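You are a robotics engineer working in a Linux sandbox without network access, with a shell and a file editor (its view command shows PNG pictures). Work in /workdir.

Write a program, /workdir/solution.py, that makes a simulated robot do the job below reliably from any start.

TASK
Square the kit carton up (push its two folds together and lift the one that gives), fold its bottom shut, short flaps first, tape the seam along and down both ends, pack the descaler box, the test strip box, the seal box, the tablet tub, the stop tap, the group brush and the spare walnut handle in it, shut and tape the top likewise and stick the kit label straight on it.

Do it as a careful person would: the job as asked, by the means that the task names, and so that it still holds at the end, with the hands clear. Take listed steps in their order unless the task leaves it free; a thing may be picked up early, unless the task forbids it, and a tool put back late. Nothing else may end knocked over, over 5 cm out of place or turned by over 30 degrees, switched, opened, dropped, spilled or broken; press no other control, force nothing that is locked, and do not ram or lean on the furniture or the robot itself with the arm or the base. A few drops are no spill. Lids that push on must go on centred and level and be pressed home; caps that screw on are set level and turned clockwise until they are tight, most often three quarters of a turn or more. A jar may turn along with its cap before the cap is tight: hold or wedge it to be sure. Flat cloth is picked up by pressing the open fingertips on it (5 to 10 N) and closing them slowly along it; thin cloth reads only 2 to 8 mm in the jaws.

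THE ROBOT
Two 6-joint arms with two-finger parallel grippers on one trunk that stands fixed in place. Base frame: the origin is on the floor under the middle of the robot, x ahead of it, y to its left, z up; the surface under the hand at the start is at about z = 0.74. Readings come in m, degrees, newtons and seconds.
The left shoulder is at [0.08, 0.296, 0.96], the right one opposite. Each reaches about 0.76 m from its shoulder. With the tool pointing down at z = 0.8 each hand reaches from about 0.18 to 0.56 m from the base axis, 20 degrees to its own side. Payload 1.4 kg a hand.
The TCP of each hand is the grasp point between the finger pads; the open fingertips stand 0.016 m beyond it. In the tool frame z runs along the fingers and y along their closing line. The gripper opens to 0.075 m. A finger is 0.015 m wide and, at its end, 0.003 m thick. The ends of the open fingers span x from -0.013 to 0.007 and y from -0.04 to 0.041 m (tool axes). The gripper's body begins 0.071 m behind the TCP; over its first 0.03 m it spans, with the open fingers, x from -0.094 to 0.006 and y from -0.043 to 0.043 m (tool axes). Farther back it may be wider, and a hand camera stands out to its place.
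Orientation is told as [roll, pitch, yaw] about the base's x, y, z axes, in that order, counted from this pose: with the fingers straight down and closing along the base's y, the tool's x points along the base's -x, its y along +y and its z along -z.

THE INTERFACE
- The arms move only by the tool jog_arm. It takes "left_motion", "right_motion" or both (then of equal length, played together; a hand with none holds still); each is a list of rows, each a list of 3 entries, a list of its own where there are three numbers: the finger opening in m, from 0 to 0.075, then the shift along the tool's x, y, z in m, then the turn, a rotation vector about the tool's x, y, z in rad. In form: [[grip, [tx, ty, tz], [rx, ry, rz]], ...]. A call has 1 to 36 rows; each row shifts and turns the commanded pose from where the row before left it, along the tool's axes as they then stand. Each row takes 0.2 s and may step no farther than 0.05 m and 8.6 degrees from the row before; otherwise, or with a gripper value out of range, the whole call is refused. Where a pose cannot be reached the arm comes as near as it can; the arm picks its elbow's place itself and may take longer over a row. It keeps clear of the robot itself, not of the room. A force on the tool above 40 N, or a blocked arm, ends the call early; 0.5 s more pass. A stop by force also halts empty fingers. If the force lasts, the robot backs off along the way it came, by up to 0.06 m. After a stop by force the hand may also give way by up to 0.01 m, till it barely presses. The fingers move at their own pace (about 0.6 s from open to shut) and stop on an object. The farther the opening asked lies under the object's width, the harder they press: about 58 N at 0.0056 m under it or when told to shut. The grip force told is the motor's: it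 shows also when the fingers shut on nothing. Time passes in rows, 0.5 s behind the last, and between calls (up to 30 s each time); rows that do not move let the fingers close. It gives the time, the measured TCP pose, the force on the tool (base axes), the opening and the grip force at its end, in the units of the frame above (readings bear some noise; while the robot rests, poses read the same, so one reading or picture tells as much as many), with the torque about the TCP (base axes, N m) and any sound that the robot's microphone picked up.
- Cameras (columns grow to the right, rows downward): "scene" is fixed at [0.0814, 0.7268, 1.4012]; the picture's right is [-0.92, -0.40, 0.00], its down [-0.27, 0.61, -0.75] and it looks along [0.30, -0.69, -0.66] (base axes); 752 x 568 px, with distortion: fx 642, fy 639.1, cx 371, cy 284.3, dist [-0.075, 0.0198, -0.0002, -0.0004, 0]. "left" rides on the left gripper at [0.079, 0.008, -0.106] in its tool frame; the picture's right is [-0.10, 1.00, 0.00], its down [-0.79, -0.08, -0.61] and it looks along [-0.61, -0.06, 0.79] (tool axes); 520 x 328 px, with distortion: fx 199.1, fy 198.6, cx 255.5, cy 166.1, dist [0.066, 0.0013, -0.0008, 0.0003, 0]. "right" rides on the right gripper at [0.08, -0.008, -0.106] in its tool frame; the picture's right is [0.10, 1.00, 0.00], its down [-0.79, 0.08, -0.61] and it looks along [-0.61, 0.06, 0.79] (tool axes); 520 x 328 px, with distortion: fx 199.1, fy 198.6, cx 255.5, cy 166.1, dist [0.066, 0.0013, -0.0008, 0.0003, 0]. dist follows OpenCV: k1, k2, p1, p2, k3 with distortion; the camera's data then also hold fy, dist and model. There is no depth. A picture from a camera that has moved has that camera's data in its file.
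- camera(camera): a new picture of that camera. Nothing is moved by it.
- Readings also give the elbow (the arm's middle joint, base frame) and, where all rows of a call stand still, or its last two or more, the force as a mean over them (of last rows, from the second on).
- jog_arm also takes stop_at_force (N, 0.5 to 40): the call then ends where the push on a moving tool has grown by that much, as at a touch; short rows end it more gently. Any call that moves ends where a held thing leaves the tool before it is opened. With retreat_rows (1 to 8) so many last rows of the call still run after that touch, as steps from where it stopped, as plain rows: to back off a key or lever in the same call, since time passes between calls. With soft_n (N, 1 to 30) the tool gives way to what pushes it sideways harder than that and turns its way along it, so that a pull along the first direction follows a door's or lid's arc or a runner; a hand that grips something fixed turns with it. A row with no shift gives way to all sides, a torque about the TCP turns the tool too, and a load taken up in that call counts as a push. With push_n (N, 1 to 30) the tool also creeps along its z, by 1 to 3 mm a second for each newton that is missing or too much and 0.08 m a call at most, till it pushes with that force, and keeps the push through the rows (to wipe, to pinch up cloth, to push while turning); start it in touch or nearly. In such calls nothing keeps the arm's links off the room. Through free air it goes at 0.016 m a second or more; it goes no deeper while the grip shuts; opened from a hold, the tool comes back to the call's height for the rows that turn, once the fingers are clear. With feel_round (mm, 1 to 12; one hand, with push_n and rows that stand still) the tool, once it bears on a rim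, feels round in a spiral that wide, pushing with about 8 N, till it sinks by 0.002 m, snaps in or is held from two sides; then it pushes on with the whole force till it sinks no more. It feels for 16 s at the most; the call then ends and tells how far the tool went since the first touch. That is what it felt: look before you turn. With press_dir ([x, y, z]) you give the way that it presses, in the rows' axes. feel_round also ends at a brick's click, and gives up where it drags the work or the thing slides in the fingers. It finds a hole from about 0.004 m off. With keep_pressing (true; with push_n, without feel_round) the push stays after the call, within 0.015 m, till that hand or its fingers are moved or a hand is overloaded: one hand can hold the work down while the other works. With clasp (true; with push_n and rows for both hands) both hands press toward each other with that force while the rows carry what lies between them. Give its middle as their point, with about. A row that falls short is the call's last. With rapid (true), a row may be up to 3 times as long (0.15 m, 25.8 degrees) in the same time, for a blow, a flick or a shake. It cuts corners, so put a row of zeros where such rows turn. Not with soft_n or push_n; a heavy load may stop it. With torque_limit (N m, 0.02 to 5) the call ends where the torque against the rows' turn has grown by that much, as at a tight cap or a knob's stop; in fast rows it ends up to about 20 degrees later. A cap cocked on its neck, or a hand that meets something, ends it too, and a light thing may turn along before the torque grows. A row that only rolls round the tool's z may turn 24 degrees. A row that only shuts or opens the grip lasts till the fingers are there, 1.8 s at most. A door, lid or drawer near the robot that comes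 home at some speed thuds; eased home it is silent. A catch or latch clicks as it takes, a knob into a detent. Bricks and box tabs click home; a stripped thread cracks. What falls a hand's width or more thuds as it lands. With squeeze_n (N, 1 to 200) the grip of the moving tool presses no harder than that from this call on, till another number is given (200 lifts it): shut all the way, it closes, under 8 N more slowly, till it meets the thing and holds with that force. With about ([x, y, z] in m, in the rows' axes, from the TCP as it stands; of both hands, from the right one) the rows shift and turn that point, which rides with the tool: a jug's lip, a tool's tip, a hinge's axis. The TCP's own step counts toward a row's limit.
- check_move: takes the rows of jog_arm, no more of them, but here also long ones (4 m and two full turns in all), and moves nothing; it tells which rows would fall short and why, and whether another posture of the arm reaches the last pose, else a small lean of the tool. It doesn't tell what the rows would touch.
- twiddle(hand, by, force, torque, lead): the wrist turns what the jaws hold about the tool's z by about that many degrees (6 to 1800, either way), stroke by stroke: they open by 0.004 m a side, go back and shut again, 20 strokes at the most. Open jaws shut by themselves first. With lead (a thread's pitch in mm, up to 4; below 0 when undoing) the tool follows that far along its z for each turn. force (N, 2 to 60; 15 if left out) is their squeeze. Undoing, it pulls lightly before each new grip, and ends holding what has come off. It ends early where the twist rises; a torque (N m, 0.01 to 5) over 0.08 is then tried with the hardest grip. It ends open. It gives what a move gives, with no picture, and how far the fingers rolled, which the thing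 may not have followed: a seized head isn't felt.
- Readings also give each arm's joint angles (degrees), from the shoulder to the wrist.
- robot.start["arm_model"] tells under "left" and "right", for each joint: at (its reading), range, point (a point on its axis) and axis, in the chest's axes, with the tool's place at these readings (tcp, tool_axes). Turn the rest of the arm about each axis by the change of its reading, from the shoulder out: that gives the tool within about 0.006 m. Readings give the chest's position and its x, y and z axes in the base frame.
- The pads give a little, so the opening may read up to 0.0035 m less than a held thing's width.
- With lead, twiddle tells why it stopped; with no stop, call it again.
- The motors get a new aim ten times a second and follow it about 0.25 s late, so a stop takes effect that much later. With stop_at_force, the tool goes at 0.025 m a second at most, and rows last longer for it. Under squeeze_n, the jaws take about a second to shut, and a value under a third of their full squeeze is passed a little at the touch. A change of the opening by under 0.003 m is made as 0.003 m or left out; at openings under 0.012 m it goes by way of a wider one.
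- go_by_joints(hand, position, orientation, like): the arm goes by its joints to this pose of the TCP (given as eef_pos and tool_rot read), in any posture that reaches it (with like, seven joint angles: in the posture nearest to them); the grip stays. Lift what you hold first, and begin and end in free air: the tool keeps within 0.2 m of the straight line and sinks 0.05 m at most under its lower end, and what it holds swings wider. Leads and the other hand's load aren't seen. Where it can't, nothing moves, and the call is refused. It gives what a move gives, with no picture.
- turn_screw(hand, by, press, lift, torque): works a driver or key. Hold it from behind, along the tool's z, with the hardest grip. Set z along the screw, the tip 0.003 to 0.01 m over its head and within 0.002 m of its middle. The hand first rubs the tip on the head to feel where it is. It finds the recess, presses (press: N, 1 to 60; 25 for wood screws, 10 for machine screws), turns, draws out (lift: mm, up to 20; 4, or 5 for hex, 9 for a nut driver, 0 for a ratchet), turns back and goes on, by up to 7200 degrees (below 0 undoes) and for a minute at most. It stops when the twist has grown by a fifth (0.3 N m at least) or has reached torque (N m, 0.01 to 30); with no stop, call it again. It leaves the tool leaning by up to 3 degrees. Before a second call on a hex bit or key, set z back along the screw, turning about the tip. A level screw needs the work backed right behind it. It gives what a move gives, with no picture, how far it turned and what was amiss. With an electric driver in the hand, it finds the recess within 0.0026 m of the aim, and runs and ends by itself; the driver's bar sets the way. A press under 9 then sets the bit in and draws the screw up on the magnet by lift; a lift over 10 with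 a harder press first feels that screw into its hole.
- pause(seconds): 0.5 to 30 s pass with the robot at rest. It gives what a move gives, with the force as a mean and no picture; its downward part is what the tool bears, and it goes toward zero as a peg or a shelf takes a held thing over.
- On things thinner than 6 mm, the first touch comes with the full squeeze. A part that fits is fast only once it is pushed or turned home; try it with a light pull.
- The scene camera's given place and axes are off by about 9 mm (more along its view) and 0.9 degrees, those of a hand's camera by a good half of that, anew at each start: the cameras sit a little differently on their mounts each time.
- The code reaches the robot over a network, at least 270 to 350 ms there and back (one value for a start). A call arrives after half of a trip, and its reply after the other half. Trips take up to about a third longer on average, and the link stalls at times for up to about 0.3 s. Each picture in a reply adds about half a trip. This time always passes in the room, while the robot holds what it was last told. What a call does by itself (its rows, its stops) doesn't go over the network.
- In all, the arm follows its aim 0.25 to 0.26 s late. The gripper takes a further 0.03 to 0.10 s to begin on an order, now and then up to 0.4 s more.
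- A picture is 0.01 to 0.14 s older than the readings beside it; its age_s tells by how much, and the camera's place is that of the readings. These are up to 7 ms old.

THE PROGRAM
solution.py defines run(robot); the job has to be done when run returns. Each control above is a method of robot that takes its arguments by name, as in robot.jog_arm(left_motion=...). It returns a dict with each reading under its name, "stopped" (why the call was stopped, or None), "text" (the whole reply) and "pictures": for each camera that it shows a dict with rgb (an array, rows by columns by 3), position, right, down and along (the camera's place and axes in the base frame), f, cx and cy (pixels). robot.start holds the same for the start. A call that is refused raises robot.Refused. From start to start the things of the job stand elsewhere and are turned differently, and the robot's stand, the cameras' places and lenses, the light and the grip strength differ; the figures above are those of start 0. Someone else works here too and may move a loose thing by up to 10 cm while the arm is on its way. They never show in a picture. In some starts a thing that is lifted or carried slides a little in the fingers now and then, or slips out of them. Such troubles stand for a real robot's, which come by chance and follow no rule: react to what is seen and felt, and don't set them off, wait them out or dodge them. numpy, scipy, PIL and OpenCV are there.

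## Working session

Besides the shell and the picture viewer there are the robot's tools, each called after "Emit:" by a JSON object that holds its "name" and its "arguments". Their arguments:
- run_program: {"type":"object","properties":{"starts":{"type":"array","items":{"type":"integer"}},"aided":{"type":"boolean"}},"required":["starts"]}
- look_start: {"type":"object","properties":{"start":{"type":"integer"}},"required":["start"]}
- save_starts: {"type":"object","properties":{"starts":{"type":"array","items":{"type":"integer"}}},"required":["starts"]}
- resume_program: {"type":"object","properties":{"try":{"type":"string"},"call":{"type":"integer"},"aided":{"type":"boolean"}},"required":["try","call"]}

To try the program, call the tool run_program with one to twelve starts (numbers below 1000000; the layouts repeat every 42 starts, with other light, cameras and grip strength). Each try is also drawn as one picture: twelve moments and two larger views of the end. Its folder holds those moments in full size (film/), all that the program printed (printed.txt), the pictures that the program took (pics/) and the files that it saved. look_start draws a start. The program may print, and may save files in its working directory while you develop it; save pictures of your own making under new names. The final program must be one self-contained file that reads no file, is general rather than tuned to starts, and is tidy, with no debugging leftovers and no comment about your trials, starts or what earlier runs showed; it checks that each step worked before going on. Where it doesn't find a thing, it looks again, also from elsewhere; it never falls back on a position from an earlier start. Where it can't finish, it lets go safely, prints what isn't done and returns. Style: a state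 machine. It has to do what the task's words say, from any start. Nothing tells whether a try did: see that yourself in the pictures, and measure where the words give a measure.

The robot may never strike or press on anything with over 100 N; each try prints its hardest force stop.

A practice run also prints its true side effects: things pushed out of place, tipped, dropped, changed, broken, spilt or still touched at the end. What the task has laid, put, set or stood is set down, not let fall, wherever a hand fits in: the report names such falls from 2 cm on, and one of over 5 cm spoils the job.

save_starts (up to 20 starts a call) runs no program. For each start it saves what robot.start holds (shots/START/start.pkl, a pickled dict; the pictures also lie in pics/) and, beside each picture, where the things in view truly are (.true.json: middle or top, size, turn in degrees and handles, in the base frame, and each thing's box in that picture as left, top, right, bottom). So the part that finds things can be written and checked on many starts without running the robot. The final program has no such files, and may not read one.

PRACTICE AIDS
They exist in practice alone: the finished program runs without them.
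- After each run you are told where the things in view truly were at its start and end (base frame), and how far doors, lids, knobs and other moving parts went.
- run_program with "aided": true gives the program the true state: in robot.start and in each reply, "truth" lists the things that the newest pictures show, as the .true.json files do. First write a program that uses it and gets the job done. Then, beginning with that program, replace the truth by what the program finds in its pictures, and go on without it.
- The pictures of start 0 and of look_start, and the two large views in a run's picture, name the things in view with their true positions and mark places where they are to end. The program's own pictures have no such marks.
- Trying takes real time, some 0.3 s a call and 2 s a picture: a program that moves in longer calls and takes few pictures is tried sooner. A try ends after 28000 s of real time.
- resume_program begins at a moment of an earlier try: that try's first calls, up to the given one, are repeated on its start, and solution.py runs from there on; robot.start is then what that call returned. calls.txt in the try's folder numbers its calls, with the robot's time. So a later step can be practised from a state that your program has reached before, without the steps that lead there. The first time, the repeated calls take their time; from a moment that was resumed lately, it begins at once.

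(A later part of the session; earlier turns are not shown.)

```bash
cd /workdir && cat src/camera.py src/things.py
```

```text
# ---------------------------------------------------------------- cameras and their calibration

FINGER_HULL = ((0.017, (-0.013, 0.008), (-0.001, 0.005)), (-0.03, (-0.04, 0.012), (-0.001, 0.02)),
               (-0.075, (-0.09, 0.012), (-0.012, 0.028)))


class Picture:
    """A picture with the lens's distortion taken out. Its camera's place and axes are those told
    until a calibration sets them."""

    def __init__(self, shot, hand=None):
        self.focus, self.centre = vec(shot["f"], shot.get("fy", shot["f"])), vec(shot["cx"], shot["cy"])
        K = np.array([[self.focus[0], 0, self.centre[0]], [0, self.focus[1], self.centre[1]], [0, 0, 1]])
        rgb = np.asarray(shot["rgb"], np.uint8)
        maps = cv2.initUndistortRectifyMap(K, vec(*shot.get("dist", [0] * 5)), None, K, rgb.shape[1::-1], cv2.CV_32FC1)
        self.rgb = cv2.remap(rgb, *maps, cv2.INTER_CUBIC, borderMode=cv2.BORDER_REPLICATE)
        self.hidden = 1 - cv2.remap(np.ones(rgb.shape[:2], np.uint8), *maps, cv2.INTER_NEAREST)
        self.place = vec(*shot["position"])
        self.axes = Rot.from_matrix(np.column_stack([shot["right"], shot["down"], shot["along"]])).as_matrix()
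        self.name, self.mount = "scene", (self.place, self.axes)
        self.labels = None
        if hand is not None:
            p, R = hand.reading.p, hand.reading.R
            self.name, self.q = hand.name, hand.q - GIVE * hand.torque
            self.mount = R.T @ (self.place - p), R.T @ self.axes
            self.hidden[int(0.72 * len(rgb)):] = 1
            for side in (-1, 1):
                finger = [[x, side * (hand.gap / 2 + y), z] for z, xs, ys in FINGER_HULL for x in xs for y in ys]
                outline = cv2.convexHull(self.project(p + np.array(finger) @ R.T)[0].astype(np.int32))
                cv2.fillConvexPoly(self.hidden, outline, 1)
                cv2.polylines(self.hidden, [outline], True, 1, 14)

    def project(self, points):
        """Pixels and depths of points."""
        local = (points - self.place) @ self.axes
        return local[..., :2] / np.maximum(local[..., 2:], 0.01) * self.focus + self.centre, local[..., 2]

    def hide(self, middles, radii):
        """Marks what these balls may cover."""
        pixels, depths = self.project(middles)
        for pixel, depth, radius, distance in zip(pixels, depths, radii, norm(middles - self.place)):
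            if depth > 0.3 * distance:
                size = 1.25 * radius * self.focus[0] * distance / depth ** 2
                cv2.circle(self.hidden, pixel.astype(int).tolist(), int(size) + 2, 1, -1)

    def sample(self, image, points):
        """An image of this picture's size at a grid of points; 0 outside of it."""
        pixels, depths = self.project(points)
        pixels[depths < 0.03] = -9
        return cv2.remap(image, pixels.astype(np.float32), None, cv2.INTER_LINEAR)

    def features(self):
        """Rays to the picture's features, in the camera's axes, and their looks."""
        grey = cv2.cvtColor(self.rgb, cv2.COLOR_RGB2GRAY)
        points, looks = cv2.SIFT_create(1200, contrastThreshold=0.015).detectAndCompute(grey, 1 - self.hidden)
        if len(points) < 2:
            return np.zeros((2, 3)), np.zeros((2, 128), np.float32)
        flat = (np.array([point.pt for point in points]) - 0.25 - self.centre) / self.focus
        return unit(np.c_[flat, np.ones(len(flat))]), np.sqrt(looks / looks.sum(1)[:, None])


def match_features(pictures):
    """For the features that two pictures share: both pictures' numbers and both rays."""
    features = [picture.features() for picture in pictures]
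    found = []
    for a, (rays_a, looks_a) in enumerate(features):
        for b, (rays_b, looks_b) in enumerate(features[:a]):
            if norm(pictures[a].place - pictures[b].place) < 0.03:
                continue
            likeness = looks_a @ looks_b.T
            i, j = np.arange(len(likeness)), likeness.argmax(1)
            best, mutual = likeness[i, j], likeness.argmax(0)[j] == i
            likeness[i, j] = -1
            good = mutual & (1 - best < 0.64 * (1 - likeness.max(1))) & (norm(rays_a - rays_b[j]) > 0.015)
            if good.sum() >= 6:
                found.append((np.full(good.sum(), a), np.full(good.sum(), b), rays_a[good], rays_b[j[good]]))
    if not found:
        raise Trouble("the pictures have nothing in common")
    return [np.concatenate(part) for part in zip(*found)]


def epipolar_system(places, axes, matches, scale):
    """Normal equations for shifting and turning each camera so that matched rays meet, and by what they miss."""
    A, B, rays_a, rays_b = matches
    a, b = np.einsum("nij,nj->ni", axes[A], rays_a), np.einsum("nij,nj->ni", axes[B], rays_b)
    length = norm(places[B] - places[A], keepdims=True)
    t = (places[B] - places[A]) / length
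    ab, ta, tb = np.cross(a, b), np.cross(t, a), np.cross(t, b)
    size = np.sqrt((ta ** 2 + tb ** 2).sum(1, keepdims=True) + 0.01)
    miss = (t * ab).sum(1, keepdims=True)
    by_shift = (ab - t * miss) / length
    slopes = np.hstack([-by_shift, np.cross(tb, a), by_shift, np.cross(b, ta)]) / size
    miss = (miss / size)[:, 0]
    weight = 0.3 / (1 + (miss / scale) ** 2) / scale
    columns = np.hstack([A[:, None] * 6 + np.arange(6), B[:, None] * 6 + np.arange(6)])
    J = sparse.csr_matrix(((slopes * weight[:, None]).ravel(), columns.ravel(), np.arange(len(miss) + 1) * 12),
                          shape=(len(miss), 6 * len(places)))
    return (J.T @ J).toarray(), J.T @ (weight * miss), miss


class Calibration:
    """How far cameras and arms are from where they are read, in mm and degrees: each camera's shift and turn
    on its mount, then for each arm its joints' offsets and the TCP's error in a middle posture."""
    SPREAD = np.r_[4, 4, 9, [0.6] * 3, ([3, 3, 6] + [0.4] * 3 + [0.3] * 3 + [3] * 3 + [1.5] * 3) * 2]
    PLACE = {"scene": 0, "left": 6, "right": 21}

    POSTURE = vec(0, 20, 85, 75, 90, 0)

    def __init__(self):
        self.errors = np.zeros(len(self.SPREAD))

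    def arm(self, name, errors=None):
        own = (self.errors if errors is None else errors)[self.PLACE[name] + 6:][:9]
        q = self.POSTURE
        return TrueArm(name, own[:6], own[6:] / 1000 + Arm(name).forward(q).p - TrueArm(name, own[:6]).forward(q).p)

    def cameras(self, pictures, errors):
        places, axes = (np.array(part) for part in zip(*(picture.mount for picture in pictures)))
        for name, k in self.PLACE.items():
            own = [i for i, picture in enumerate(pictures) if picture.name == name]
            places[own] += axes[own] @ errors[k:k + 3] / 1000
            axes[own] = axes[own] @ Rot.from_rotvec(errors[k + 3:k + 6], degrees=True).as_matrix()
            if own and name != "scene":
                p, R = self.arm(name, errors).chain(np.array([pictures[i].q for i in own]))[:2]
                places[own], axes[own] = p + np.einsum("nij,nj->ni", R, places[own]), R @ axes[own]
        return places, axes

    def apply(self, pictures):
        for picture, place, axes in zip(pictures, *self.cameras(pictures, self.errors)):
            picture.place, picture.axes = place, axes

    def fit(self, pictures):
        """Finds the errors from what the pictures share; returns how many matches agree with them."""
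        matches = match_features(pictures)
        for scale in np.geomspace(0.08, 0.003, 24):
            places, axes = self.cameras(pictures, self.errors)
            H, g, miss = epipolar_system(places, axes, matches, scale)
            moved = (self.cameras(pictures, self.errors + step) for step in np.eye(len(self.errors)) * 0.01)
            J = np.array([np.c_[p - places, rotvec(R @ axes.transpose(0, 2, 1))].ravel() / 0.01 for p, R in moved])
            self.errors -= np.linalg.solve(J @ H @ J.T + np.diag(self.SPREAD ** -2), J @ g + self.errors / self.SPREAD ** 2)
        self.apply(pictures)
        return (np.abs(miss) < 0.005).sum()


def view_of(target, distance, azimuth, elevation, roll=0.0):
    """The pose in which a hand's camera, looking this way, shows the target above the fingers."""
    way = cos(elevation) * heading(azimuth) - sin(elevation) * Z
    R = turn(way, roll) @ tool_axes(way, -sin(elevation) * heading(azimuth) - cos(elevation) * Z) @ turn(Y, 14)
    return Pose(target - distance * way - R @ vec(0.08, 0, -0.106), R)


# ---------------------------------------------------------------- finding things in pictures

# Tones of the materials as log red/green, log blue/green and log green, less those of the table.
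TONES = {"table": [(0, 0, 0), (-0.02, -0.01, -0.6), (0.1, 0.03, 0.1)],
         "green": [(-0.3, -0.26, -0.3), (-0.5, -0.36, -0.9), (-0.15, -0.17, -0.2)],
         "blue": [(-0.1, 0.62, -0.5), (-0.12, 0.48, -0.9)],
         "yellow": [(0.5, -0.95, 0), (0.5, -0.85, -0.7)],
         "orange": [(0.95, -0.53, -0.4), (0.97, -0.55, -1.1)],
         "cardboard": [(0.56, -0.22, -0.3), (0.54, -0.25, -1.1)],
         "brass": [(0.48, -0.52, -0.5), (0.25, -0.55, -0.7)],
         "tape": [(0.73, -0.5, -0.45)],
         "red": [(1.3, 0.02, -0.8)],
         "walnut": [(0.88, -0.16, -1.0)],
         "black": [(0.3, 0.1, -1.2), (0.25, 0.05, -2.0)],
         "white": [(0.35, 0.12, 0.35), (0.34, 0.05, 0.05)],
         "grey": [(0.33, 0.05, -0.45)]}
MATERIALS = list(TONES) + ["hidden"]
TONE_WEIGHTS = np.float32([1, 1, 0.3])


def tones(picture):
    logs = np.log(cv2.GaussianBlur(picture.rgb.astype(np.float32), (0, 0), 0.7) + 8)
    return np.dstack([logs[..., 0] - logs[..., 1], logs[..., 2] - logs[..., 1], logs[..., 1]])


def grid(xs, ys, height=0.0):
    return np.stack(np.broadcast_arrays(xs[:, None], ys[None], TABLE + height), -1)


def table_tone(pictures):
    """The table's tone in the pictures of one camera."""
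    points = grid(np.arange(0.3, 0.62, 0.01), np.arange(-0.5, 0.5, 0.01))
    seen = np.vstack([picture.sample(tones(picture), points)[picture.sample(1 - picture.hidden, points) > 0]
                      for picture in pictures])
    green = seen[(seen[:, 0] - 0.5 * seen[:, 1] < -0.05) & (seen[:, 1] < 0.1) & (seen[:, 2] > 3.8)]
    return np.median(green, 0) if len(green) > 50 else vec(-0.34, -0.15, 5.05)


def classify(picture, table):
    """Gives each pixel the number of its material."""
    own = (tones(picture) - np.float32(table)) * TONE_WEIGHTS
    known = np.float32(sum(TONES.values(), [])) * TONE_WEIGHTS
    numbers = np.repeat(np.arange(len(TONES)), [len(some) for some in TONES.values()])
    picture.labels = np.uint8(numbers[(own @ known.T - (known ** 2).sum(1) / 2).argmax(-1)])
    picture.labels[picture.hidden > 0] = MATERIALS.index("hidden")


def showing(picture, *materials):
    return np.isin(picture.labels, [MATERIALS.index(name) for name in materials])


def evidence(picture, materials, others=-0.3):
    """How much each pixel speaks for a thing of these materials. Print on it and its blurred rim count as its own."""
    own = cv2.morphologyEx(np.uint8(showing(picture, *materials)), cv2.MORPH_CLOSE, np.ones((5, 5), np.uint8))
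    rim = (cv2.dilate(own, np.ones((3, 3), np.uint8)) > 0) & (others > -0.5)
    worth = np.select([picture.hidden > 0, own > 0, showing(picture, "table"), rim], [0, 1, -1, 1], others)
    return cv2.GaussianBlur(np.float32(worth), (0, 0), 1.0)


def slab(x0, x1, half, z0, z1):
    return np.array([[x, y, z] for x in (x0, x1) for y in (-half, half) for z in (z0, z1)])


def disc(x, y, radius, z0, z1):
    return np.array([vec(x, y, z) + radius * heading(a) for a in range(0, 360, 20) for z in (z0, z1)])


class Window:
    """The part of a picture round some convex parts, enlarged, with what each pixel is worth."""

    def __init__(self, picture, parts, worth):
        self.picture = picture
        pixels, depths = picture.project(np.vstack(parts))
        margin = 0.03 * picture.focus[0] / max(depths.min(), 0.05)
        self.corner = np.maximum(pixels.min(0) - margin, 0)
        extent = np.maximum(np.minimum(pixels.max(0) + margin, picture.rgb.shape[1::-1]) - self.corner, 1)
        self.zoom = np.clip(300 / extent.max(), 1, 4)
        cut = lambda image: cv2.warpAffine(image, self.zoom * np.c_[np.eye(2), -self.corner], (extent * self.zoom).astype(int))
        self.shown = cut(np.float32(picture.hidden == 0)) * (depths.min() > 0.03)
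        self.seen = float(np.vdot(self.cover(parts), self.shown))
        whole = cv2.contourArea(cv2.convexHull(np.float32(pixels))) * self.zoom ** 2
        self.share = min(1.0, self.seen / max(min(whole, sum(map(cv2.contourArea, self.outlines(parts))) / 256), 1))
        self.worth = cut(worth(picture)) if self.seen > 100 else None

    def outlines(self, parts):
        return [cv2.convexHull(np.clip((self.picture.project(part)[0] - self.corner) * self.zoom * 16, -1e5, 1e5).astype(np.int32))
                for part in parts]

    def cover(self, parts):
        mask = np.zeros(self.shown.shape, np.float32)
        for outline in self.outlines(parts):
            cv2.fillConvexPoly(mask, outline, 1, cv2.LINE_8, 4)
        return mask


def fit_outline(parts_of, values, steps, pictures, materials, others=-0.3):
    """Changes the values, in ever smaller steps, till the outline of parts_of(values) lies on the materials.
    Returns them with the agreement (1 at best) and with how many whole views of it there are."""
    values, steps = vec(*values), vec(*steps)
    windows = [Window(picture, parts_of(values), lambda picture: evidence(picture, materials, others)) for picture in pictures]
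    windows = sorted((window for window in windows if window.worth is not None),
                     key=lambda window: -window.seen * window.share / window.zoom ** 2)[:6]
    if not windows:
        return values, 0.0, 0.0

    def score(values):
        parts = parts_of(values)
        return sum(float(np.vdot(window.cover(parts), window.worth)) / window.zoom ** 2 for window in windows)

    best = score(values)
    for size in (1, 0.5, 0.25, 0.12):
        for _ in range(8):
            before = best
            for step in np.diag(steps * size)[steps > 0]:
                for sign in (1, -1):
                    other = score(values + sign * step)
                    if other > best:
                        best, values = other, values + sign * step
                        break
            if best == before:
                break
    return values, best / sum(window.seen / window.zoom ** 2 for window in windows), sum(window.share for window in windows)


@dataclass(eq=False)
class Thing:
    """A rigid thing, known by the outline of its convex parts in their materials. Its axes stand on the table.
    It is gripped across its y, at `hold` (x and the fingertips' height), where it is `width` wide."""
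    name: str
    materials: list
    parts: list
    size: tuple
    others: float = -0.3
    yaws: range = range(0, 360, 15)
    offset: np.ndarray = 0.0
    leaning: float = 0.0
    hold: tuple = (0.0, 0.005)
    width: float = 0.0
    squeeze: float = 10.0
    weight: float = 0.4
    at: np.ndarray = None
    yaw: float = 0.0

    def placed(self, values):
        return [on_table(values) + part @ turn(Z, values[2]).T for part in self.parts]

    def block(self):
        middle, axes, half = block(self.at + turn(Z, self.yaw) @ (self.offset + np.zeros(3)), self.yaw, self.size)
        return middle, axes @ turn(X, -self.leaning), half

    def guesses(self, pictures, near, within, allowed):
        """The likeliest places and turns: where the parts' tops show their materials, with something else round them."""
        cell = 0.004 if self.size[0] < 0.2 else 0.008
        half = int(np.abs(np.vstack(self.parts)[:, :2]).max() * 1.42 / cell) + 5
        xs, ys = (np.arange(-within - half * cell, within + half * cell, cell) + middle for middle in near[:2])
        images = [evidence(picture, self.materials, -1.0) for picture in pictures]
        maps = []
        for part in self.parts:
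            points = grid(xs, ys, np.median(part[:, 2]) if self.size[2] < 0.1 else 0.0)
            views = np.array([picture.sample(image, points) * (unit(picture.place - points)[..., 2] > 0.5)
                              for picture, image in zip(pictures, images)])
            maps.append(np.float32(views.sum(0) / (np.abs(views).sum(0) + 0.3)))
        found, barred = [], ~allowed(grid(xs[half:-half], ys[half:-half]))
        for yaw in self.yaws:
            feet = np.zeros((len(self.parts), 2 * half + 1, 2 * half + 1), np.uint8)
            for foot, part in zip(feet, self.parts):
                outline = ((part @ turn(Z, yaw).T)[:, 1::-1] / cell + half) * 16
                cv2.fillConvexPoly(foot, cv2.convexHull(outline.astype(np.int32)), 1, cv2.LINE_8, 4)
            ring = cv2.dilate(feet.max(0), np.ones((9, 9), np.uint8)) - cv2.dilate(feet.max(0), np.ones((3, 3), np.uint8))
            match = sum(cv2.matchTemplate(seen, np.float32(foot / feet.sum() - ring / ring.sum() / len(maps)), cv2.TM_CCORR)
                        for seen, foot in zip(maps, feet))
            match[barred] = -9
            i, j = np.unravel_index(match.argmax(), match.shape)
            found.append((match[i, j], xs[i + half], ys[j + half], yaw))
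        found.sort(reverse=True)
        return [found[0][1:]] + [guess[1:] for guess in found if abs(wrap(guess[3] - found[0][3])) > 60][:1]

    def find(self, pictures, near, within, allowed):
        """Looks for the thing round a place; tells whether it was seen."""
        steps = (0.004, 0.004, min(6.0, 0.5 / self.size[0]) * (len(self.yaws) > 1))
        fits = [fit_outline(self.placed, guess, steps, pictures, self.materials, self.others)
                for guess in self.guesses(pictures, near, within, allowed)]
        values, self.agreement, views = max(fits, key=lambda fit: fit[1] * min(fit[2], 1))
        if self.agreement < 0.33 or views < 0.6:
            return False
        self.at, self.yaw = on_table(values), wrap(values[2])
        return True


def box_thing(name, material, length, width, height):
    return Thing(name, [material], [slab(-length / 2, length / 2, width / 2, 0, height)], (length, width, height),
                 others=-0.1, yaws=range(0, 180, 15), hold=(0.0, height - 0.018), width=width, squeeze=8.0)


def kit_items():
    return [box_thing("descaler box", "green", 0.095, 0.048, 0.034),
            box_thing("test strip box", "orange", 0.075, 0.034, 0.022),
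            box_thing("seal box", "yellow", 0.06, 0.05, 0.026),
            Thing("tablet tub", ["blue"], [disc(0, 0, 0.026, 0.03, 0.039)], (0.052, 0.052, 0.039),
                  others=-0.6, yaws=range(1), hold=(0.0, 0.018), width=0.052),
            Thing("stop tap", ["brass", "red"], [slab(-0.026, 0.026, 0.0105, 0, 0.021), slab(-0.019, 0.019, 0.005, 0.03, 0.036)],
                  (0.052, 0.024, 0.036), others=0.0, yaws=range(0, 180, 15), width=0.022, squeeze=20.0, weight=1.0),
            Thing("group brush", ["black"], [slab(-0.0635, 0.04, 0.006, 0.001, 0.012), slab(0.04, 0.0635, 0.009, 0, 0.026)],
                  (0.127, 0.022, 0.03), others=0.6, hold=(0.01, 0.003), width=0.013, squeeze=20.0),
            Thing("spare walnut handle", ["walnut"], [slab(-0.0575, 0.01, 0.013, 0.002, 0.026), slab(0.01, 0.042, 0.009, 0.005, 0.023),
                                                      slab(0.042, 0.0575, 0.004, 0.01, 0.018)],
                  (0.115, 0.032, 0.028), others=0.6, hold=(-0.008, 0.005), width=0.03, squeeze=20.0)]


def tools():
    facing = range(-135, -44, 9)
    leaflet = np.vstack([slab(-0.21, 0.21, 0.096, 0, 0), slab(-0.21, 0.21, 0, 0.265, 0.265) + 0.07 * Y])
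    return [Thing("tape gun", ["blue"], [slab(-0.06, 0.06, 0.011, 0.014, 0.044), disc(0.135, 0.027, 0.037, 0.05, 0.055)],
                  (0.307, 0.125, 0.058), others=-0.6, offset=vec(0.094, 0.018, 0),
                  hold=(0.025, 0.008), width=0.022, squeeze=200.0, weight=4.0),
            Thing("label", ["white"], [slab(-0.038, 0.038, 0.057, 0.075, 0.075)], (0.12, 0.148, 0.075),
                  others=-0.8, yaws=facing, offset=0.012 * Y),
            Thing("leaflet", ["white", "grey"], [leaflet], (0.42, 0.17, 0.36), others=0.0, yaws=facing, leaning=25.0)]


def table_edges(pictures):
    """The table's near right and far left corner."""
    xs, ys = np.arange(0.05, 0.9, 0.005), np.arange(-0.5, 0.9, 0.005)
    seen = sum(picture.sample(np.float32(showing(picture, "table")), grid(xs, ys)) for picture in pictures) > 1.5
    near, left = xs[np.argmax(seen.sum(1) > 30)], ys[::-1][np.argmax(seen.sum(0)[::-1] > 25)]
    return vec(near, left - 1.29), vec(near + 0.68, left)


# ---------------------------------------------------------------- the carton

LENGTH, WIDTH, FLAP, BOARD = 0.24, 0.17, 0.086, 0.004
LONG_HINGE, SHORT_HINGE = 0.051, 0.047      # from the walls' middle


@dataclass(frozen=True, eq=False)
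class Carton:
    """The carton's pose and shape. Its long walls run along `yaw`, to the right, and meet the short ones at
    `skew` degrees. Lying, `at` is under the lowest wall's middle; standing, under the tube's middle.
    `folds` tells how far the near, right, far and left flap are folded at the end that is up, or lying, that
    faces the robot. `shut` tells whether the other end is closed."""
    at: np.ndarray
    yaw: float
    skew: float = 2.0
    standing: bool = False
    folds: tuple = (0.0, 0.0, 0.0, 0.0)
    shut: bool = False

    @property
    def along(self):
        return heading(self.yaw)

    @property
    def across(self):
        return heading(self.yaw + 90)

    @property
    def middle(self):
        if self.standing:
            return self.at + (LONG_HINGE + (BOARD / 2 if self.shut else FLAP)) * Z
        return self.at + BOARD * Z + WIDTH / 2 * (cos(self.skew) * self.along + sin(self.skew) * Z)

    @property
    def values(self):
        return vec(*self.at[:2], self.yaw, self.skew, *self.folds)

    def changed(self, values):
        return replace(self, at=on_table(values), yaw=values[2], skew=max(values[3], 1.0), folds=tuple(values[4:]))

    def moved(self, x, y, yaw):
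        return replace(self, at=on_table((x, y)), yaw=yaw)

    def towards(self, other, share):
        return self.changed(self.values + share * (other.values - self.values))

    def panels(self):
        """Walls and flaps, each as its middle, its axes and half its extent."""
        u, middle = self.along, self.middle
        axis, normal = (Z, self.across) if self.standing else (-self.across, Z)
        e = cos(self.skew) * u + sin(self.skew) * normal
        panels = []
        for way, length, offset, hinge, fold in zip((u, e, -u, -e), (LENGTH, WIDTH) * 2,
                                                    (-WIDTH * e, LENGTH * u, WIDTH * e, -LENGTH * u),
                                                    (LONG_HINGE, SHORT_HINGE) * 2, self.folds):
            inward = np.cross(axis, way)
            wall = middle + offset / 2 - BOARD / 2 * inward
            panels.append((wall, np.column_stack([way, axis, inward]), vec(length / 2, hinge, BOARD / 2)))
            for end, angle in ((axis, fold), (-axis, 90.0 * self.shut)):
                flap = cos(angle) * end + sin(angle) * inward
                panels.append((wall + hinge * end + FLAP / 2 * flap, np.column_stack([way, flap, np.cross(way, flap)]),
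                               vec(length / 2 - 0.002, FLAP / 2, BOARD / 2)))
        return panels

    def parts(self):
        return [middle + CORNERS * half @ axes.T for middle, axes, half in self.panels()]

    def block(self):
        local = (np.vstack(self.parts()) - self.at) @ turn(Z, self.yaw)
        low, high = local.min(0), local.max(0)
        return block(self.at + turn(Z, self.yaw) @ (low + high) / 2, self.yaw, (*(high - low)[:2], high[2]))

    def fitted(self, pictures, free_skew=False, free_folds=(0, 0, 0, 0)):
        """The carton like this one that suits the pictures best, and how well."""
        steps = (0.008, 0.008, 3.0, 6.0 * free_skew, *(12.0 * vec(*free_folds)))
        values, agreement, views = fit_outline(lambda values: self.changed(values).parts(), self.values, steps,
                                               pictures, ["cardboard", "tape"], others=-0.6)
        return self.changed(values), agreement * min(views, 1.0)


def flat_carton(pictures, allowed):
    """Searches the table for the flat carton."""
    sheet = Thing("carton", ["cardboard"], [slab(-0.12, 0.29, 0.135, 0, 0.01)], (0.41, 0.27, 0.01), yaws=range(-135, -44, 6))
    x, y, yaw = sheet.guesses(pictures, vec(0.4, 0), 0.25, allowed)[0]
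    return Carton(on_table((x, y)), yaw).fitted(pictures)
```

```bash
cd /workdir && cat src/survey.py src/carry.py src/job.py
```

```text
# ---------------------------------------------------------------- looking

class Watcher(Rig):
    """The robot with what it has seen of the table."""

    def __init__(self, robot):
        super().__init__(robot)
        self.calibration = Calibration()
        self.table_tones, self.edges, self.carton = {}, None, None
        self.items = kit_items()
        self.gun, self.label, self.leaflet = tools()

    def standing_about(self, without=()):
        return [thing for thing in (self.gun, self.label, self.leaflet, *self.items)
                if thing.at is not None and thing not in without]

    def obstacles(self, without=()):
        if self.carton is None:
            return STAND + [block(vec(0.6, 0), 0, (0.9, 1.6, 0.1)), block(vec(0.82, 0), 0, (0.4, 1.0, 0.32))]
        return STAND + [thing.block() for thing in self.standing_about(without)] + [self.carton.block()] * ("carton" not in without)

    def on_the_table(self, points, inside=0.0):
        return ((points[..., :2] > self.edges[0] + inside) & (points[..., :2] < self.edges[1] - inside)).all(-1)

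    def picture(self, hand=None):
        name = hand.name if hand else "scene"
        picture = Picture(self.take({**self.reply, "heard": None, **self.robot.camera(camera=name)})["pictures"][name], hand)
        self.calibration.apply([picture])
        for other in self.hands.values():
            if other is not hand:
                middles, radii = other.balls()
                picture.hide(middles[0], radii)
        if name in self.table_tones:
            classify(picture, self.table_tones[name])
        return picture

    def park(self, *hands):
        for hand in hands:
            self.swing(hand, Pose(vec(0.27, 0.42 * hand.arm.side, 0.99), DOWN))

    def tour(self, hand, poses):
        """Pictures from these poses, taken in a short order."""
        pictures, poses = [], list(poses)
        while poses:
            pose = poses.pop(int(np.argmin([joint_distance(hand.q, hand.arm.solve(pose)) for pose in poses])))
            self.swing(hand, pose)
            self.pause(0.5)
            pictures.append(self.picture(hand))
        return pictures

    def overview(self, hand):
        """Poses from which a hand's camera shows its half of the table."""
        s = hand.arm.side
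        return [view_of(on_table((x, s * y)), 0.36, s * azimuth, elevation) for x, y, azimuth, elevation in
                ((0.28, 0.0, -40, 72), (0.48, 0.0, -30, 65), (0.6, 0.22, -10, 60), (0.3, 0.3, 0, 76), (0.45, 0.45, 20, 68))]

    def calibrate(self):
        """Looks at the room from many postures and learns from it where cameras and hands truly are."""
        self.park(self.left, self.right)
        pictures = [self.picture()]
        chance = np.random.default_rng(int(self.reply["time_s"] // 60) + 1)
        for hand in self.hands.values():
            poses = self.overview(hand)
            while len(poses) < 16:
                target = chance.uniform((0.45, -0.25, TABLE), (0.85, 0.25, 0.95))
                way = target - chance.uniform((0.15, -0.15, 0.92), (0.55, 0.5, 1.25)) * [1, hand.arm.side, 1]
                pose = view_of(target, norm(way), bearing(way), np.degrees(np.arcsin(-way[2] / norm(way))), chance.uniform(-100, 100))
                if hand.arm.reach(pose) > 8 and self.room(hand, hand.arm.inverse(pose))[0] > 0.04:
                    poses.append(pose)
            pictures += self.tour(hand, poses)
            self.park(hand)
        if self.calibration.fit(pictures) < 1000:
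            raise Trouble("the cameras could not be calibrated")
        for hand in self.hands.values():
            hand.arm = self.calibration.arm(hand.name)
            hand.aim = hand.arm.forward(hand.wanted)
        for name in Calibration.PLACE:
            self.table_tones[name] = table_tone([picture for picture in pictures if picture.name == name])
        for picture in pictures:
            classify(picture, self.table_tones[picture.name])
        self.edges = table_edges(pictures)
        return pictures

    def spot(self, thing, pictures, near=vec(0.5, 0), within=0.6):
        """Whether the pictures show a thing round this place. If so, it is known to be there."""
        big = [other.block() for other in self.standing_about([thing]) if other not in self.items]

        def allowed(points):
            return np.all([self.on_the_table(points, -0.02)] + [distance_to(points, obstacle) > 0 for obstacle in big], 0)
        return thing.find(pictures, near, within, allowed)

    def seek(self, *things, pictures=()):
        """Finds things wherever they are, if need be in new pictures from all round."""
        missing = [thing for thing in things if not (pictures and self.spot(thing, pictures))]
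        pictures = []
        for hand in self.hands.values():
            if missing and not len(hand.held):
                poses = [pose + (self.clear_height() - min(pose.tip[2], self.clear_height())) * Z for pose in self.overview(hand)]
                pictures += self.tour(hand, [pose for pose in poses if self.ease({hand: [pose]}) > 0.005])
                self.park(hand)
                missing = [thing for thing in missing if not (pictures and self.spot(thing, pictures))]
        if missing:
            raise Trouble("not found: " + ", ".join(thing.name for thing in missing))

    def clear_height(self):
        return TABLE + 0.05 + (self.carton.block()[2][2] if self.carton else 0.1)

    def view(self, hand, target, distances=(0.4, 0.34), elevations=(50, 40, 60)):
        """Takes a hand to where its camera shows the target from its own side, and a picture from there."""
        choices = list(product(distances, range(-15, -91, -15), elevations))
        pose_of = lambda choice: view_of(target, choice[0], hand.arm.side * choice[1], choice[2])
        choice, _ = self.easiest(choices, lambda choice: {hand: [pose_of(choice)]}, gap=hand.grip, cost=lambda choice:
                                 (distances[0] - choice[0]) / 10 + abs(choice[1] + 60) / 3000 + abs(choice[2] - elevations[0]) / 2000)
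        self.swing(hand, pose_of(choice))
        self.pause(0.5)
        return self.picture(hand)

    def see_carton(self, *expected, **free):
        """Looks at the carton from both sides and takes it to be the expected one that fits best."""
        expected = expected or (self.carton,)
        self.carton = expected[0]
        pictures = []
        for distances, elevations in (((0.42, 0.36), (50, 40, 60)), ((0.5, 0.45), (65, 55))):
            pictures += [self.view(hand, self.carton.middle, distances, elevations)
                         for hand in self.hands.values() if not len(hand.held)]
            carton, agreement = max((guess.fitted(pictures, **free) for guess in expected), key=lambda fit: fit[1])
            for _ in range(3):
                before = carton
                carton, agreement = carton.fitted(pictures, **free)
                if norm(carton.at - before.at) < 0.005:
                    break
            if agreement > 0.8:
                self.carton = carton
                return pictures
            pictures.append(self.picture())
        raise Trouble("the carton does not look as it should")


# ---------------------------------------------------------------- carrying things

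def hovering(pose, share=1.0):
    return pose.ahead(-0.04 * share) + 0.035 * share * Z


@dataclass(frozen=True, eq=False)
class Grasp:
    """The tool's pose in a thing's axes, the opening to come with, and how far the shutting jaws turn the thing."""
    pose: Pose
    gap: float
    twist: float = 0.0

    def at(self, at, yaw):
        return Pose(at + turn(Z, yaw) @ self.pose.p, turn(Z, yaw) @ self.pose.R)


def grasp_of(thing, spin, lean=0.0, tilt=0.0, twist=0.0, slide=0.0):
    """Unspun, the camera is toward the thing's x. A lean points the fingers toward the camera's side, a tilt sideways."""
    R = turn(Z, spin) @ turn(Y, -lean) @ turn(X, tilt) @ tool_axes(-Z, X)
    gap = min((thing.width + 0.02 * abs(sin(twist))) / cos(twist) + 0.022, OPEN)
    lowest = 0.003 + max(0.007 * sin(-lean), 0.013 * sin(lean)) + gap / 2 * abs(sin(tilt))
    return Grasp(Pose(vec(thing.hold[0] + slide, 0, max(thing.hold[1], lowest) - FINGERTIP * R[2, 2]), R), gap, twist)


def spins(thing):
    return range(0, 360, 30 if len(thing.yaws) == 1 else 180)


def outline(thing, at, yaw):
    """Points all over the patch of table that a thing covers."""
    xs, ys = (np.linspace(-size / 2, size / 2, int(size / 0.015) + 2) for size in thing.size[:2])
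    return at + (grid(xs, ys, -TABLE).reshape(-1, 3) + thing.offset) @ turn(Z, yaw).T


def balls_of(thing, grasp):
    """Balls that cover a held thing, in the tool's axes."""
    radius = max(thing.size[2] / 2, 0.016)
    xs, ys = (np.linspace(-1, 1, int(size / 0.04) + 1) * max(size / 2 - 0.6 * radius, 0) * (size > 0.04) for size in thing.size[:2])
    middles = grid(xs, ys, thing.size[2] / 2 - TABLE).reshape(-1, 3) + thing.offset
    return np.c_[(middles - grasp.pose.p) @ grasp.pose.R, np.full(len(middles), radius)]


class Carrier(Watcher):
    """The robot as it picks things up and sets them down."""

    def grasp_ease(self, hand, thing, grasp, at, yaw):
        pose = grasp.at(at, yaw)
        return self.ease({hand: [pose, hovering(pose)]}, [thing], grasp.gap, floor=0.0, touch=0.008)

    def grasps(self, hand, thing, at, yaw, most=8):
        """Ways in which a hand can take a thing at this place, the plainest first."""
        twist = np.interp(thing.width, (0.013, 0.03, 0.05), (45, 33, 12)) * (len(thing.yaws) > 1)
        ways = product(spins(thing), (0, -15, 15, -28, 28, -36, 36, -43, 42, -50), (0, -18, 18, -28, 28), sorted({0, -twist, twist}))
        rated = []
        for way in sorted(ways, key=lambda way: abs(way[1]) + 2 * abs(way[2]) + 30 * (way[3] != 0)):
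            grasp = grasp_of(thing, *way)
            rated.append((min(self.grasp_ease(hand, thing, grasp, at, yaw + grasp.twist), 0.008), grasp))
            if sum(ease == 0.008 for ease, _ in rated) == most:
                break
        return [grasp for ease, grasp in sorted(rated, key=lambda pair: -pair[0])[:most] if ease > 0]

    def free_places(self, thing, xs, ys, yaws, keep_out):
        """Places on the table where a thing would lie clear of all others."""
        others = [other.block() for other in self.standing_about([thing])]
        for yaw in yaws:
            middles = grid(xs, ys).reshape(-1, 3)
            points = middles[:, None] + outline(thing, np.zeros(3), yaw)
            gap = np.min([distance_to(points, obstacle) - 0.022 for obstacle in others]
                         + [distance_to(points, obstacle) for obstacle in keep_out + STAND], (0, 2))
            yield from ((at, yaw) for at in middles[(gap > 0) & self.on_the_table(points, 0.012).all(-1)])

    def take_up(self, hand, thing, grasp):
        """Picks a thing up; returns False if it turns out to lie elsewhere."""
        at, yaw = thing.at, thing.yaw
        self.make_way(hand)
        self.swing(hand, hovering(grasp.at(at, yaw + grasp.twist)).opened(grasp.gap))
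        self.pause(0.5)
        if not self.spot(thing, [self.picture(hand)], at, 0.13):
            self.seek(thing)
        period = thing.yaws.stop
        thing.yaw = yaw + wrap(thing.yaw - yaw, period) * (period > 1)
        if norm(thing.at - at) > 0.012 or abs(thing.yaw - yaw) > 10:
            return False
        pose = grasp.at(thing.at, thing.yaw + grasp.twist)
        self.move(hand, hovering(pose, 0.6))
        self.settle(hand)
        self.move(hand, pose, step=0.012)
        self.set_grip(hand, 0.0, squeeze_n=thing.squeeze)
        if abs(hand.gap - thing.width) > 0.008:
            self.set_grip(hand, grasp.gap)
            self.move(hand, hovering(pose))
            raise Trouble(f"the {thing.name} was not gripped")
        hand.holds, hand.held = (thing, grasp), balls_of(thing, grasp)
        hand.load = thing.weight, (vec(*(thing.offset + np.zeros(3))[:2], thing.size[2] / 2) - grasp.pose.p) @ grasp.pose.R
        thing.at = None
        self.move(hand, pose, hovering(pose, 0.6), step=0.012, carrying=True)
        return True

    def let_go(self, hand, gap):
        hand.holds, hand.held, hand.load = None, NO_BALLS, (0.0, np.zeros(3))
        self.play({hand: [hand.aim.slack(), hand.aim.slack().opened(gap)]})

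    def set_down(self, hand, at, yaw):
        thing, grasp = hand.holds
        pose = grasp.at(at, yaw)
        self.swing(hand, hovering(pose, 0.6), carrying=True)
        self.settle(hand, within=0.003, carrying=True)
        self.move(hand, pose + 0.01 * Z, step=0.012, carrying=True)
        self.move(hand, pose, step=0.004)
        self.let_go(hand, min(thing.width + 0.016, OPEN))
        thing.at, thing.yaw = at, yaw
        self.move(hand, hovering(pose), step=0.02)

    def carry(self, hand, thing, places, suits=lambda at, yaw: True, grasps=None):
        """Takes a thing to the first of these places that this hand gets it to and that suits.
        Returns False if there is none."""
        for _ in range(4):
            ways = grasps or self.grasps(hand, thing, thing.at, thing.yaw)
            needs = [min(0.008, self.grasp_ease(hand, thing, grasp, thing.at, thing.yaw + grasp.twist) - 0.001) for grasp in ways]
            plans = ((grasp, at, yaw) for at, yaw in places for grasp, need in zip(ways, needs)
                     if self.grasp_ease(hand, thing, grasp, at, yaw) > need)
            plan = next((plan for plan in plans if suits(*plan[1:])), None)
            if plan is None:
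                return False
            if self.take_up(hand, thing, plan[0]):
                self.set_down(hand, *plan[1:])
                return True
        raise Trouble(f"the {thing.name} does not stay where it is seen")

    def at_hand(self, thing, at, yaw):
        """Whether the left hand can take a thing from this place without leaning much."""
        return any(self.grasp_ease(self.left, thing, grasp_of(thing, spin, lean), at, yaw) > 0.012
                   for lean in (0, -15, 15, -28) for spin in spins(thing))

    def put_aside(self, keep_out):
        """Takes the items to places on the left, outside of these zones. The right hand passes on what lies far off."""
        xs, ys, yaws = np.arange(0.2, 0.68, 0.015), np.arange(-0.1, 0.58, 0.015), range(-180, 180, 30)
        shoulder = self.left.arm.base
        for _ in range(3 * len(self.items)):
            amiss = [thing for thing in self.standing_about() if thing in self.items and
                     (min(distance_to(outline(thing, thing.at, thing.yaw), zone).min() for zone in keep_out) < -0.006
                      or not (norm((thing.at - shoulder)[:2]) < 0.5 or self.at_hand(thing, thing.at, thing.yaw)))]
            if not amiss:
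                return
            for thing, hand in product(sorted(amiss, key=lambda thing: -thing.at[1]), self.hands.values()):
                places = list(self.free_places(thing, xs, ys, yaws, keep_out if hand is self.left else [self.carton.block()]))
                if hand is self.left:
                    places.sort(key=lambda place: max(norm((place[0] - shoulder)[:2]), 0.42) - 0.5 * place[0][1] + 0.3 * place[0][0])
                else:
                    places = sorted((place for place in places if place[0][1] > thing.at[1] + 0.04),
                                    key=lambda place: norm(place[0] - vec(0.4, 0.1, TABLE)))[:600]
                if self.carry(hand, thing, places, lambda at, yaw: self.at_hand(thing, at, yaw)):
                    break
            else:
                raise Trouble("no way to clear away the " + amiss[0].name)
        raise Trouble("the table could not be cleared")

    def make_way(self, hand):
        """Parks the other arm, unless it is on its own side."""
        other = self.other(hand)
        if other.aim.p[1] * other.arm.side < 0.25:
            self.park(other)


# ---------------------------------------------------------------- the job, state by state

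class Job(Folder):
    """Each state does a step, checks it and names the next state."""

    def survey(self):
        pictures = self.calibrate()
        carton, agreement = flat_carton(pictures, self.on_the_table)
        if agreement < 0.8:
            raise Trouble("the carton was not found")
        self.seek(self.leaflet, self.label, self.gun, *self.items, pictures=pictures)
        self.carton, self.gun_home = carton, (self.gun.at, self.gun.yaw)
        self.plan_bench()
        return self.clear

    def plan_bench(self):
        """Chooses where to square the carton, and marks the parts of the table that the work needs."""
        def paths(flat):
            clasps = self.roll_plan(replace(flat, skew=90.0), 0.38)[0][:9:4]
            return {self.left: [pin_pose(flat, 0.005, 0), stop_pose(flat, 0.025)] + [clasp_pose(self.left, *at) for at in clasps],
                    self.right: [fork_pose(flat, skew, 0.01)[0] for skew in (2, 136)] + [clasp_pose(self.right, *at) for at in clasps]}
        places = [Carton(on_table(place), place[2]) for place in
                  product(np.arange(0.39, 0.47, 0.01), np.arange(-0.02, 0.15, 0.02), (-90, -96, -102))]
        fixed = [self.label.block(), self.leaflet.block()]
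        places = [flat for flat in places if self.on_the_table(pin_pose(flat, 0.02, 0).tip)
                  and min(distance_to(rim(flat.block()), obstacle).min() for obstacle in fixed) > 0.012]
        self.bench, _ = self.easiest(places, paths, lambda flat: abs(flat.at[1]) / 8 + abs(flat.at[0] - 0.42) / 8 - (flat.yaw + 90) / 2000,
                                     without=["carton", self.gun, *self.items])
        if self.bench is None:
            raise Trouble("no room to square the carton")
        grown = lambda zone: (zone[0], zone[1], zone[2] + vec(0.02, 0.02, 0.1))
        self.keep_out = [grown(self.carton.block()), grown(self.bench.block()), block(vec(0.39, 0), 0, (0.19, 0.82, 0.1)),
                         block(self.bench.at - 0.01 * X, 0, (0.14, 0.68, 0.1)), block(vec(0.41, 0), 0, (0.36, 0.4, 0.1))]

    def clear(self):
        self.stow_gun()
        self.put_aside(self.keep_out)
        return self.place_flat

    def stow_gun(self):
        """Lays the tape gun out of the way, turned so that it can be taken up ready for use."""
        gun = self.gun
        ready = lambda at, yaw: self.grasp_ease(self.right, gun, gun_grasp(gun), at, yaw) > 0.02
        if ready(gun.at, gun.yaw) and min(distance_to(outline(gun, gun.at, gun.yaw), zone).min() for zone in self.keep_out) > -0.01:
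            return
        places = sorted(self.free_places(gun, np.arange(0.24, 0.46, 0.02), np.arange(-0.68, -0.45, 0.02), range(20, 71, 10), self.keep_out),
                        key=lambda place: norm(place[0] - gun.at) + abs(place[1] - 40) / 300)
        if not self.carry(self.right, gun, places, ready, self.plain_gun_grasps(gun.at, gun.yaw)):
            raise Trouble("no place for the tape gun")

    def plain_gun_grasps(self, at, yaw):
        grasps = [replace(grasp_of(self.gun, 180, lean), gap=0.06) for lean in (-15, -5, -25, 8)]
        return [grasp for grasp in grasps if self.grasp_ease(self.right, self.gun, grasp, at, yaw) > 0.005]

    def place_flat(self):
        self.see_carton()
        if norm(self.carton.at - self.bench.at) > 0.012 or abs(self.carton.yaw - self.bench.yaw) > 4:
            self.slide(self.bench)
            return self.place_flat
        return self.square

    def square(self):
        self.break_open()
        self.see_carton(replace(self.carton, skew=10.0), free_skew=True)
        self.push_square()
        self.see_carton(*(replace(self.carton, skew=skew) for skew in (92.0, 50.0, 8.0)), free_skew=True)
        if self.carton.skew < 70:
            raise Trouble("the carton did not stay square")
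        return self.stand_up

    def stand_up(self):
        self.roll()
        self.see_carton(free_skew=True)
        return self.fold_short_flaps

    def spots(self, azimuths):
        near = self.edges[0][0] + 0.105
        return [replace(self.carton.moved(x, y, azimuth - 180.0), skew=90.0)
                for x, y, azimuth in product(np.arange(0.36, 0.48, 0.01), np.arange(-0.04, 0.05, 0.02), azimuths) if x > near]

    def fold_short_flaps(self):
        def paths(carton):
            return self.each(lambda hand: [short_pinch(hand, carton, 0.04)] + [short_push(hand, carton, fold) for fold in (0, 90, 150)])
        self.steer(self.easiest(self.spots(range(105, 131, 5)), paths, lambda carton: -carton.yaw / 1000 - 0.05, without=["carton"])[0])
        self.see_carton(free_skew=True)
        self.fold_short(FARTHEST)
        self.see_carton(replace(self.carton, folds=(0.0, 88.0, 0.0, 88.0)), free_folds=(0, 1, 0, 1))
        return self.fold_long_flaps

    def fold_long_flaps(self):
        def paths(carton):
            return {self.left: [long_pinch(carton, side, fold, depth) for side in (1, -1) for fold, depth in ((0, -0.03), (50, 0.03), (27, -0.035))]}
        spot = self.easiest(self.spots(range(120, 151, 5)), paths, lambda carton: norm(carton.at - self.carton.at) / 10, without=["carton"])[0]
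        self.bend_long(-1, 48, spot)
        self.see_carton(free_folds=(0, 0, 1, 0))
        self.bend_long(1, 52)
        self.see_carton(free_folds=(1, 0, 1, 0))
        self.press_long()
        self.see_carton(free_folds=(1, 0, 1, 0))
        return None


def gun_grasp(gun):
    return replace(grasp_of(gun, 0, 6), gap=0.06)


def rim(obstacle):
    """Points round a block's foot."""
    middle, axes, half = obstacle
    line = np.linspace(-1, 1, 30)
    return middle + np.array([point for k in line for point in ((k, -1, 0), (k, 1, 0), (-1, k, 0), (1, k, 0))]) * half @ axes.T


FARTHEST = 150
```

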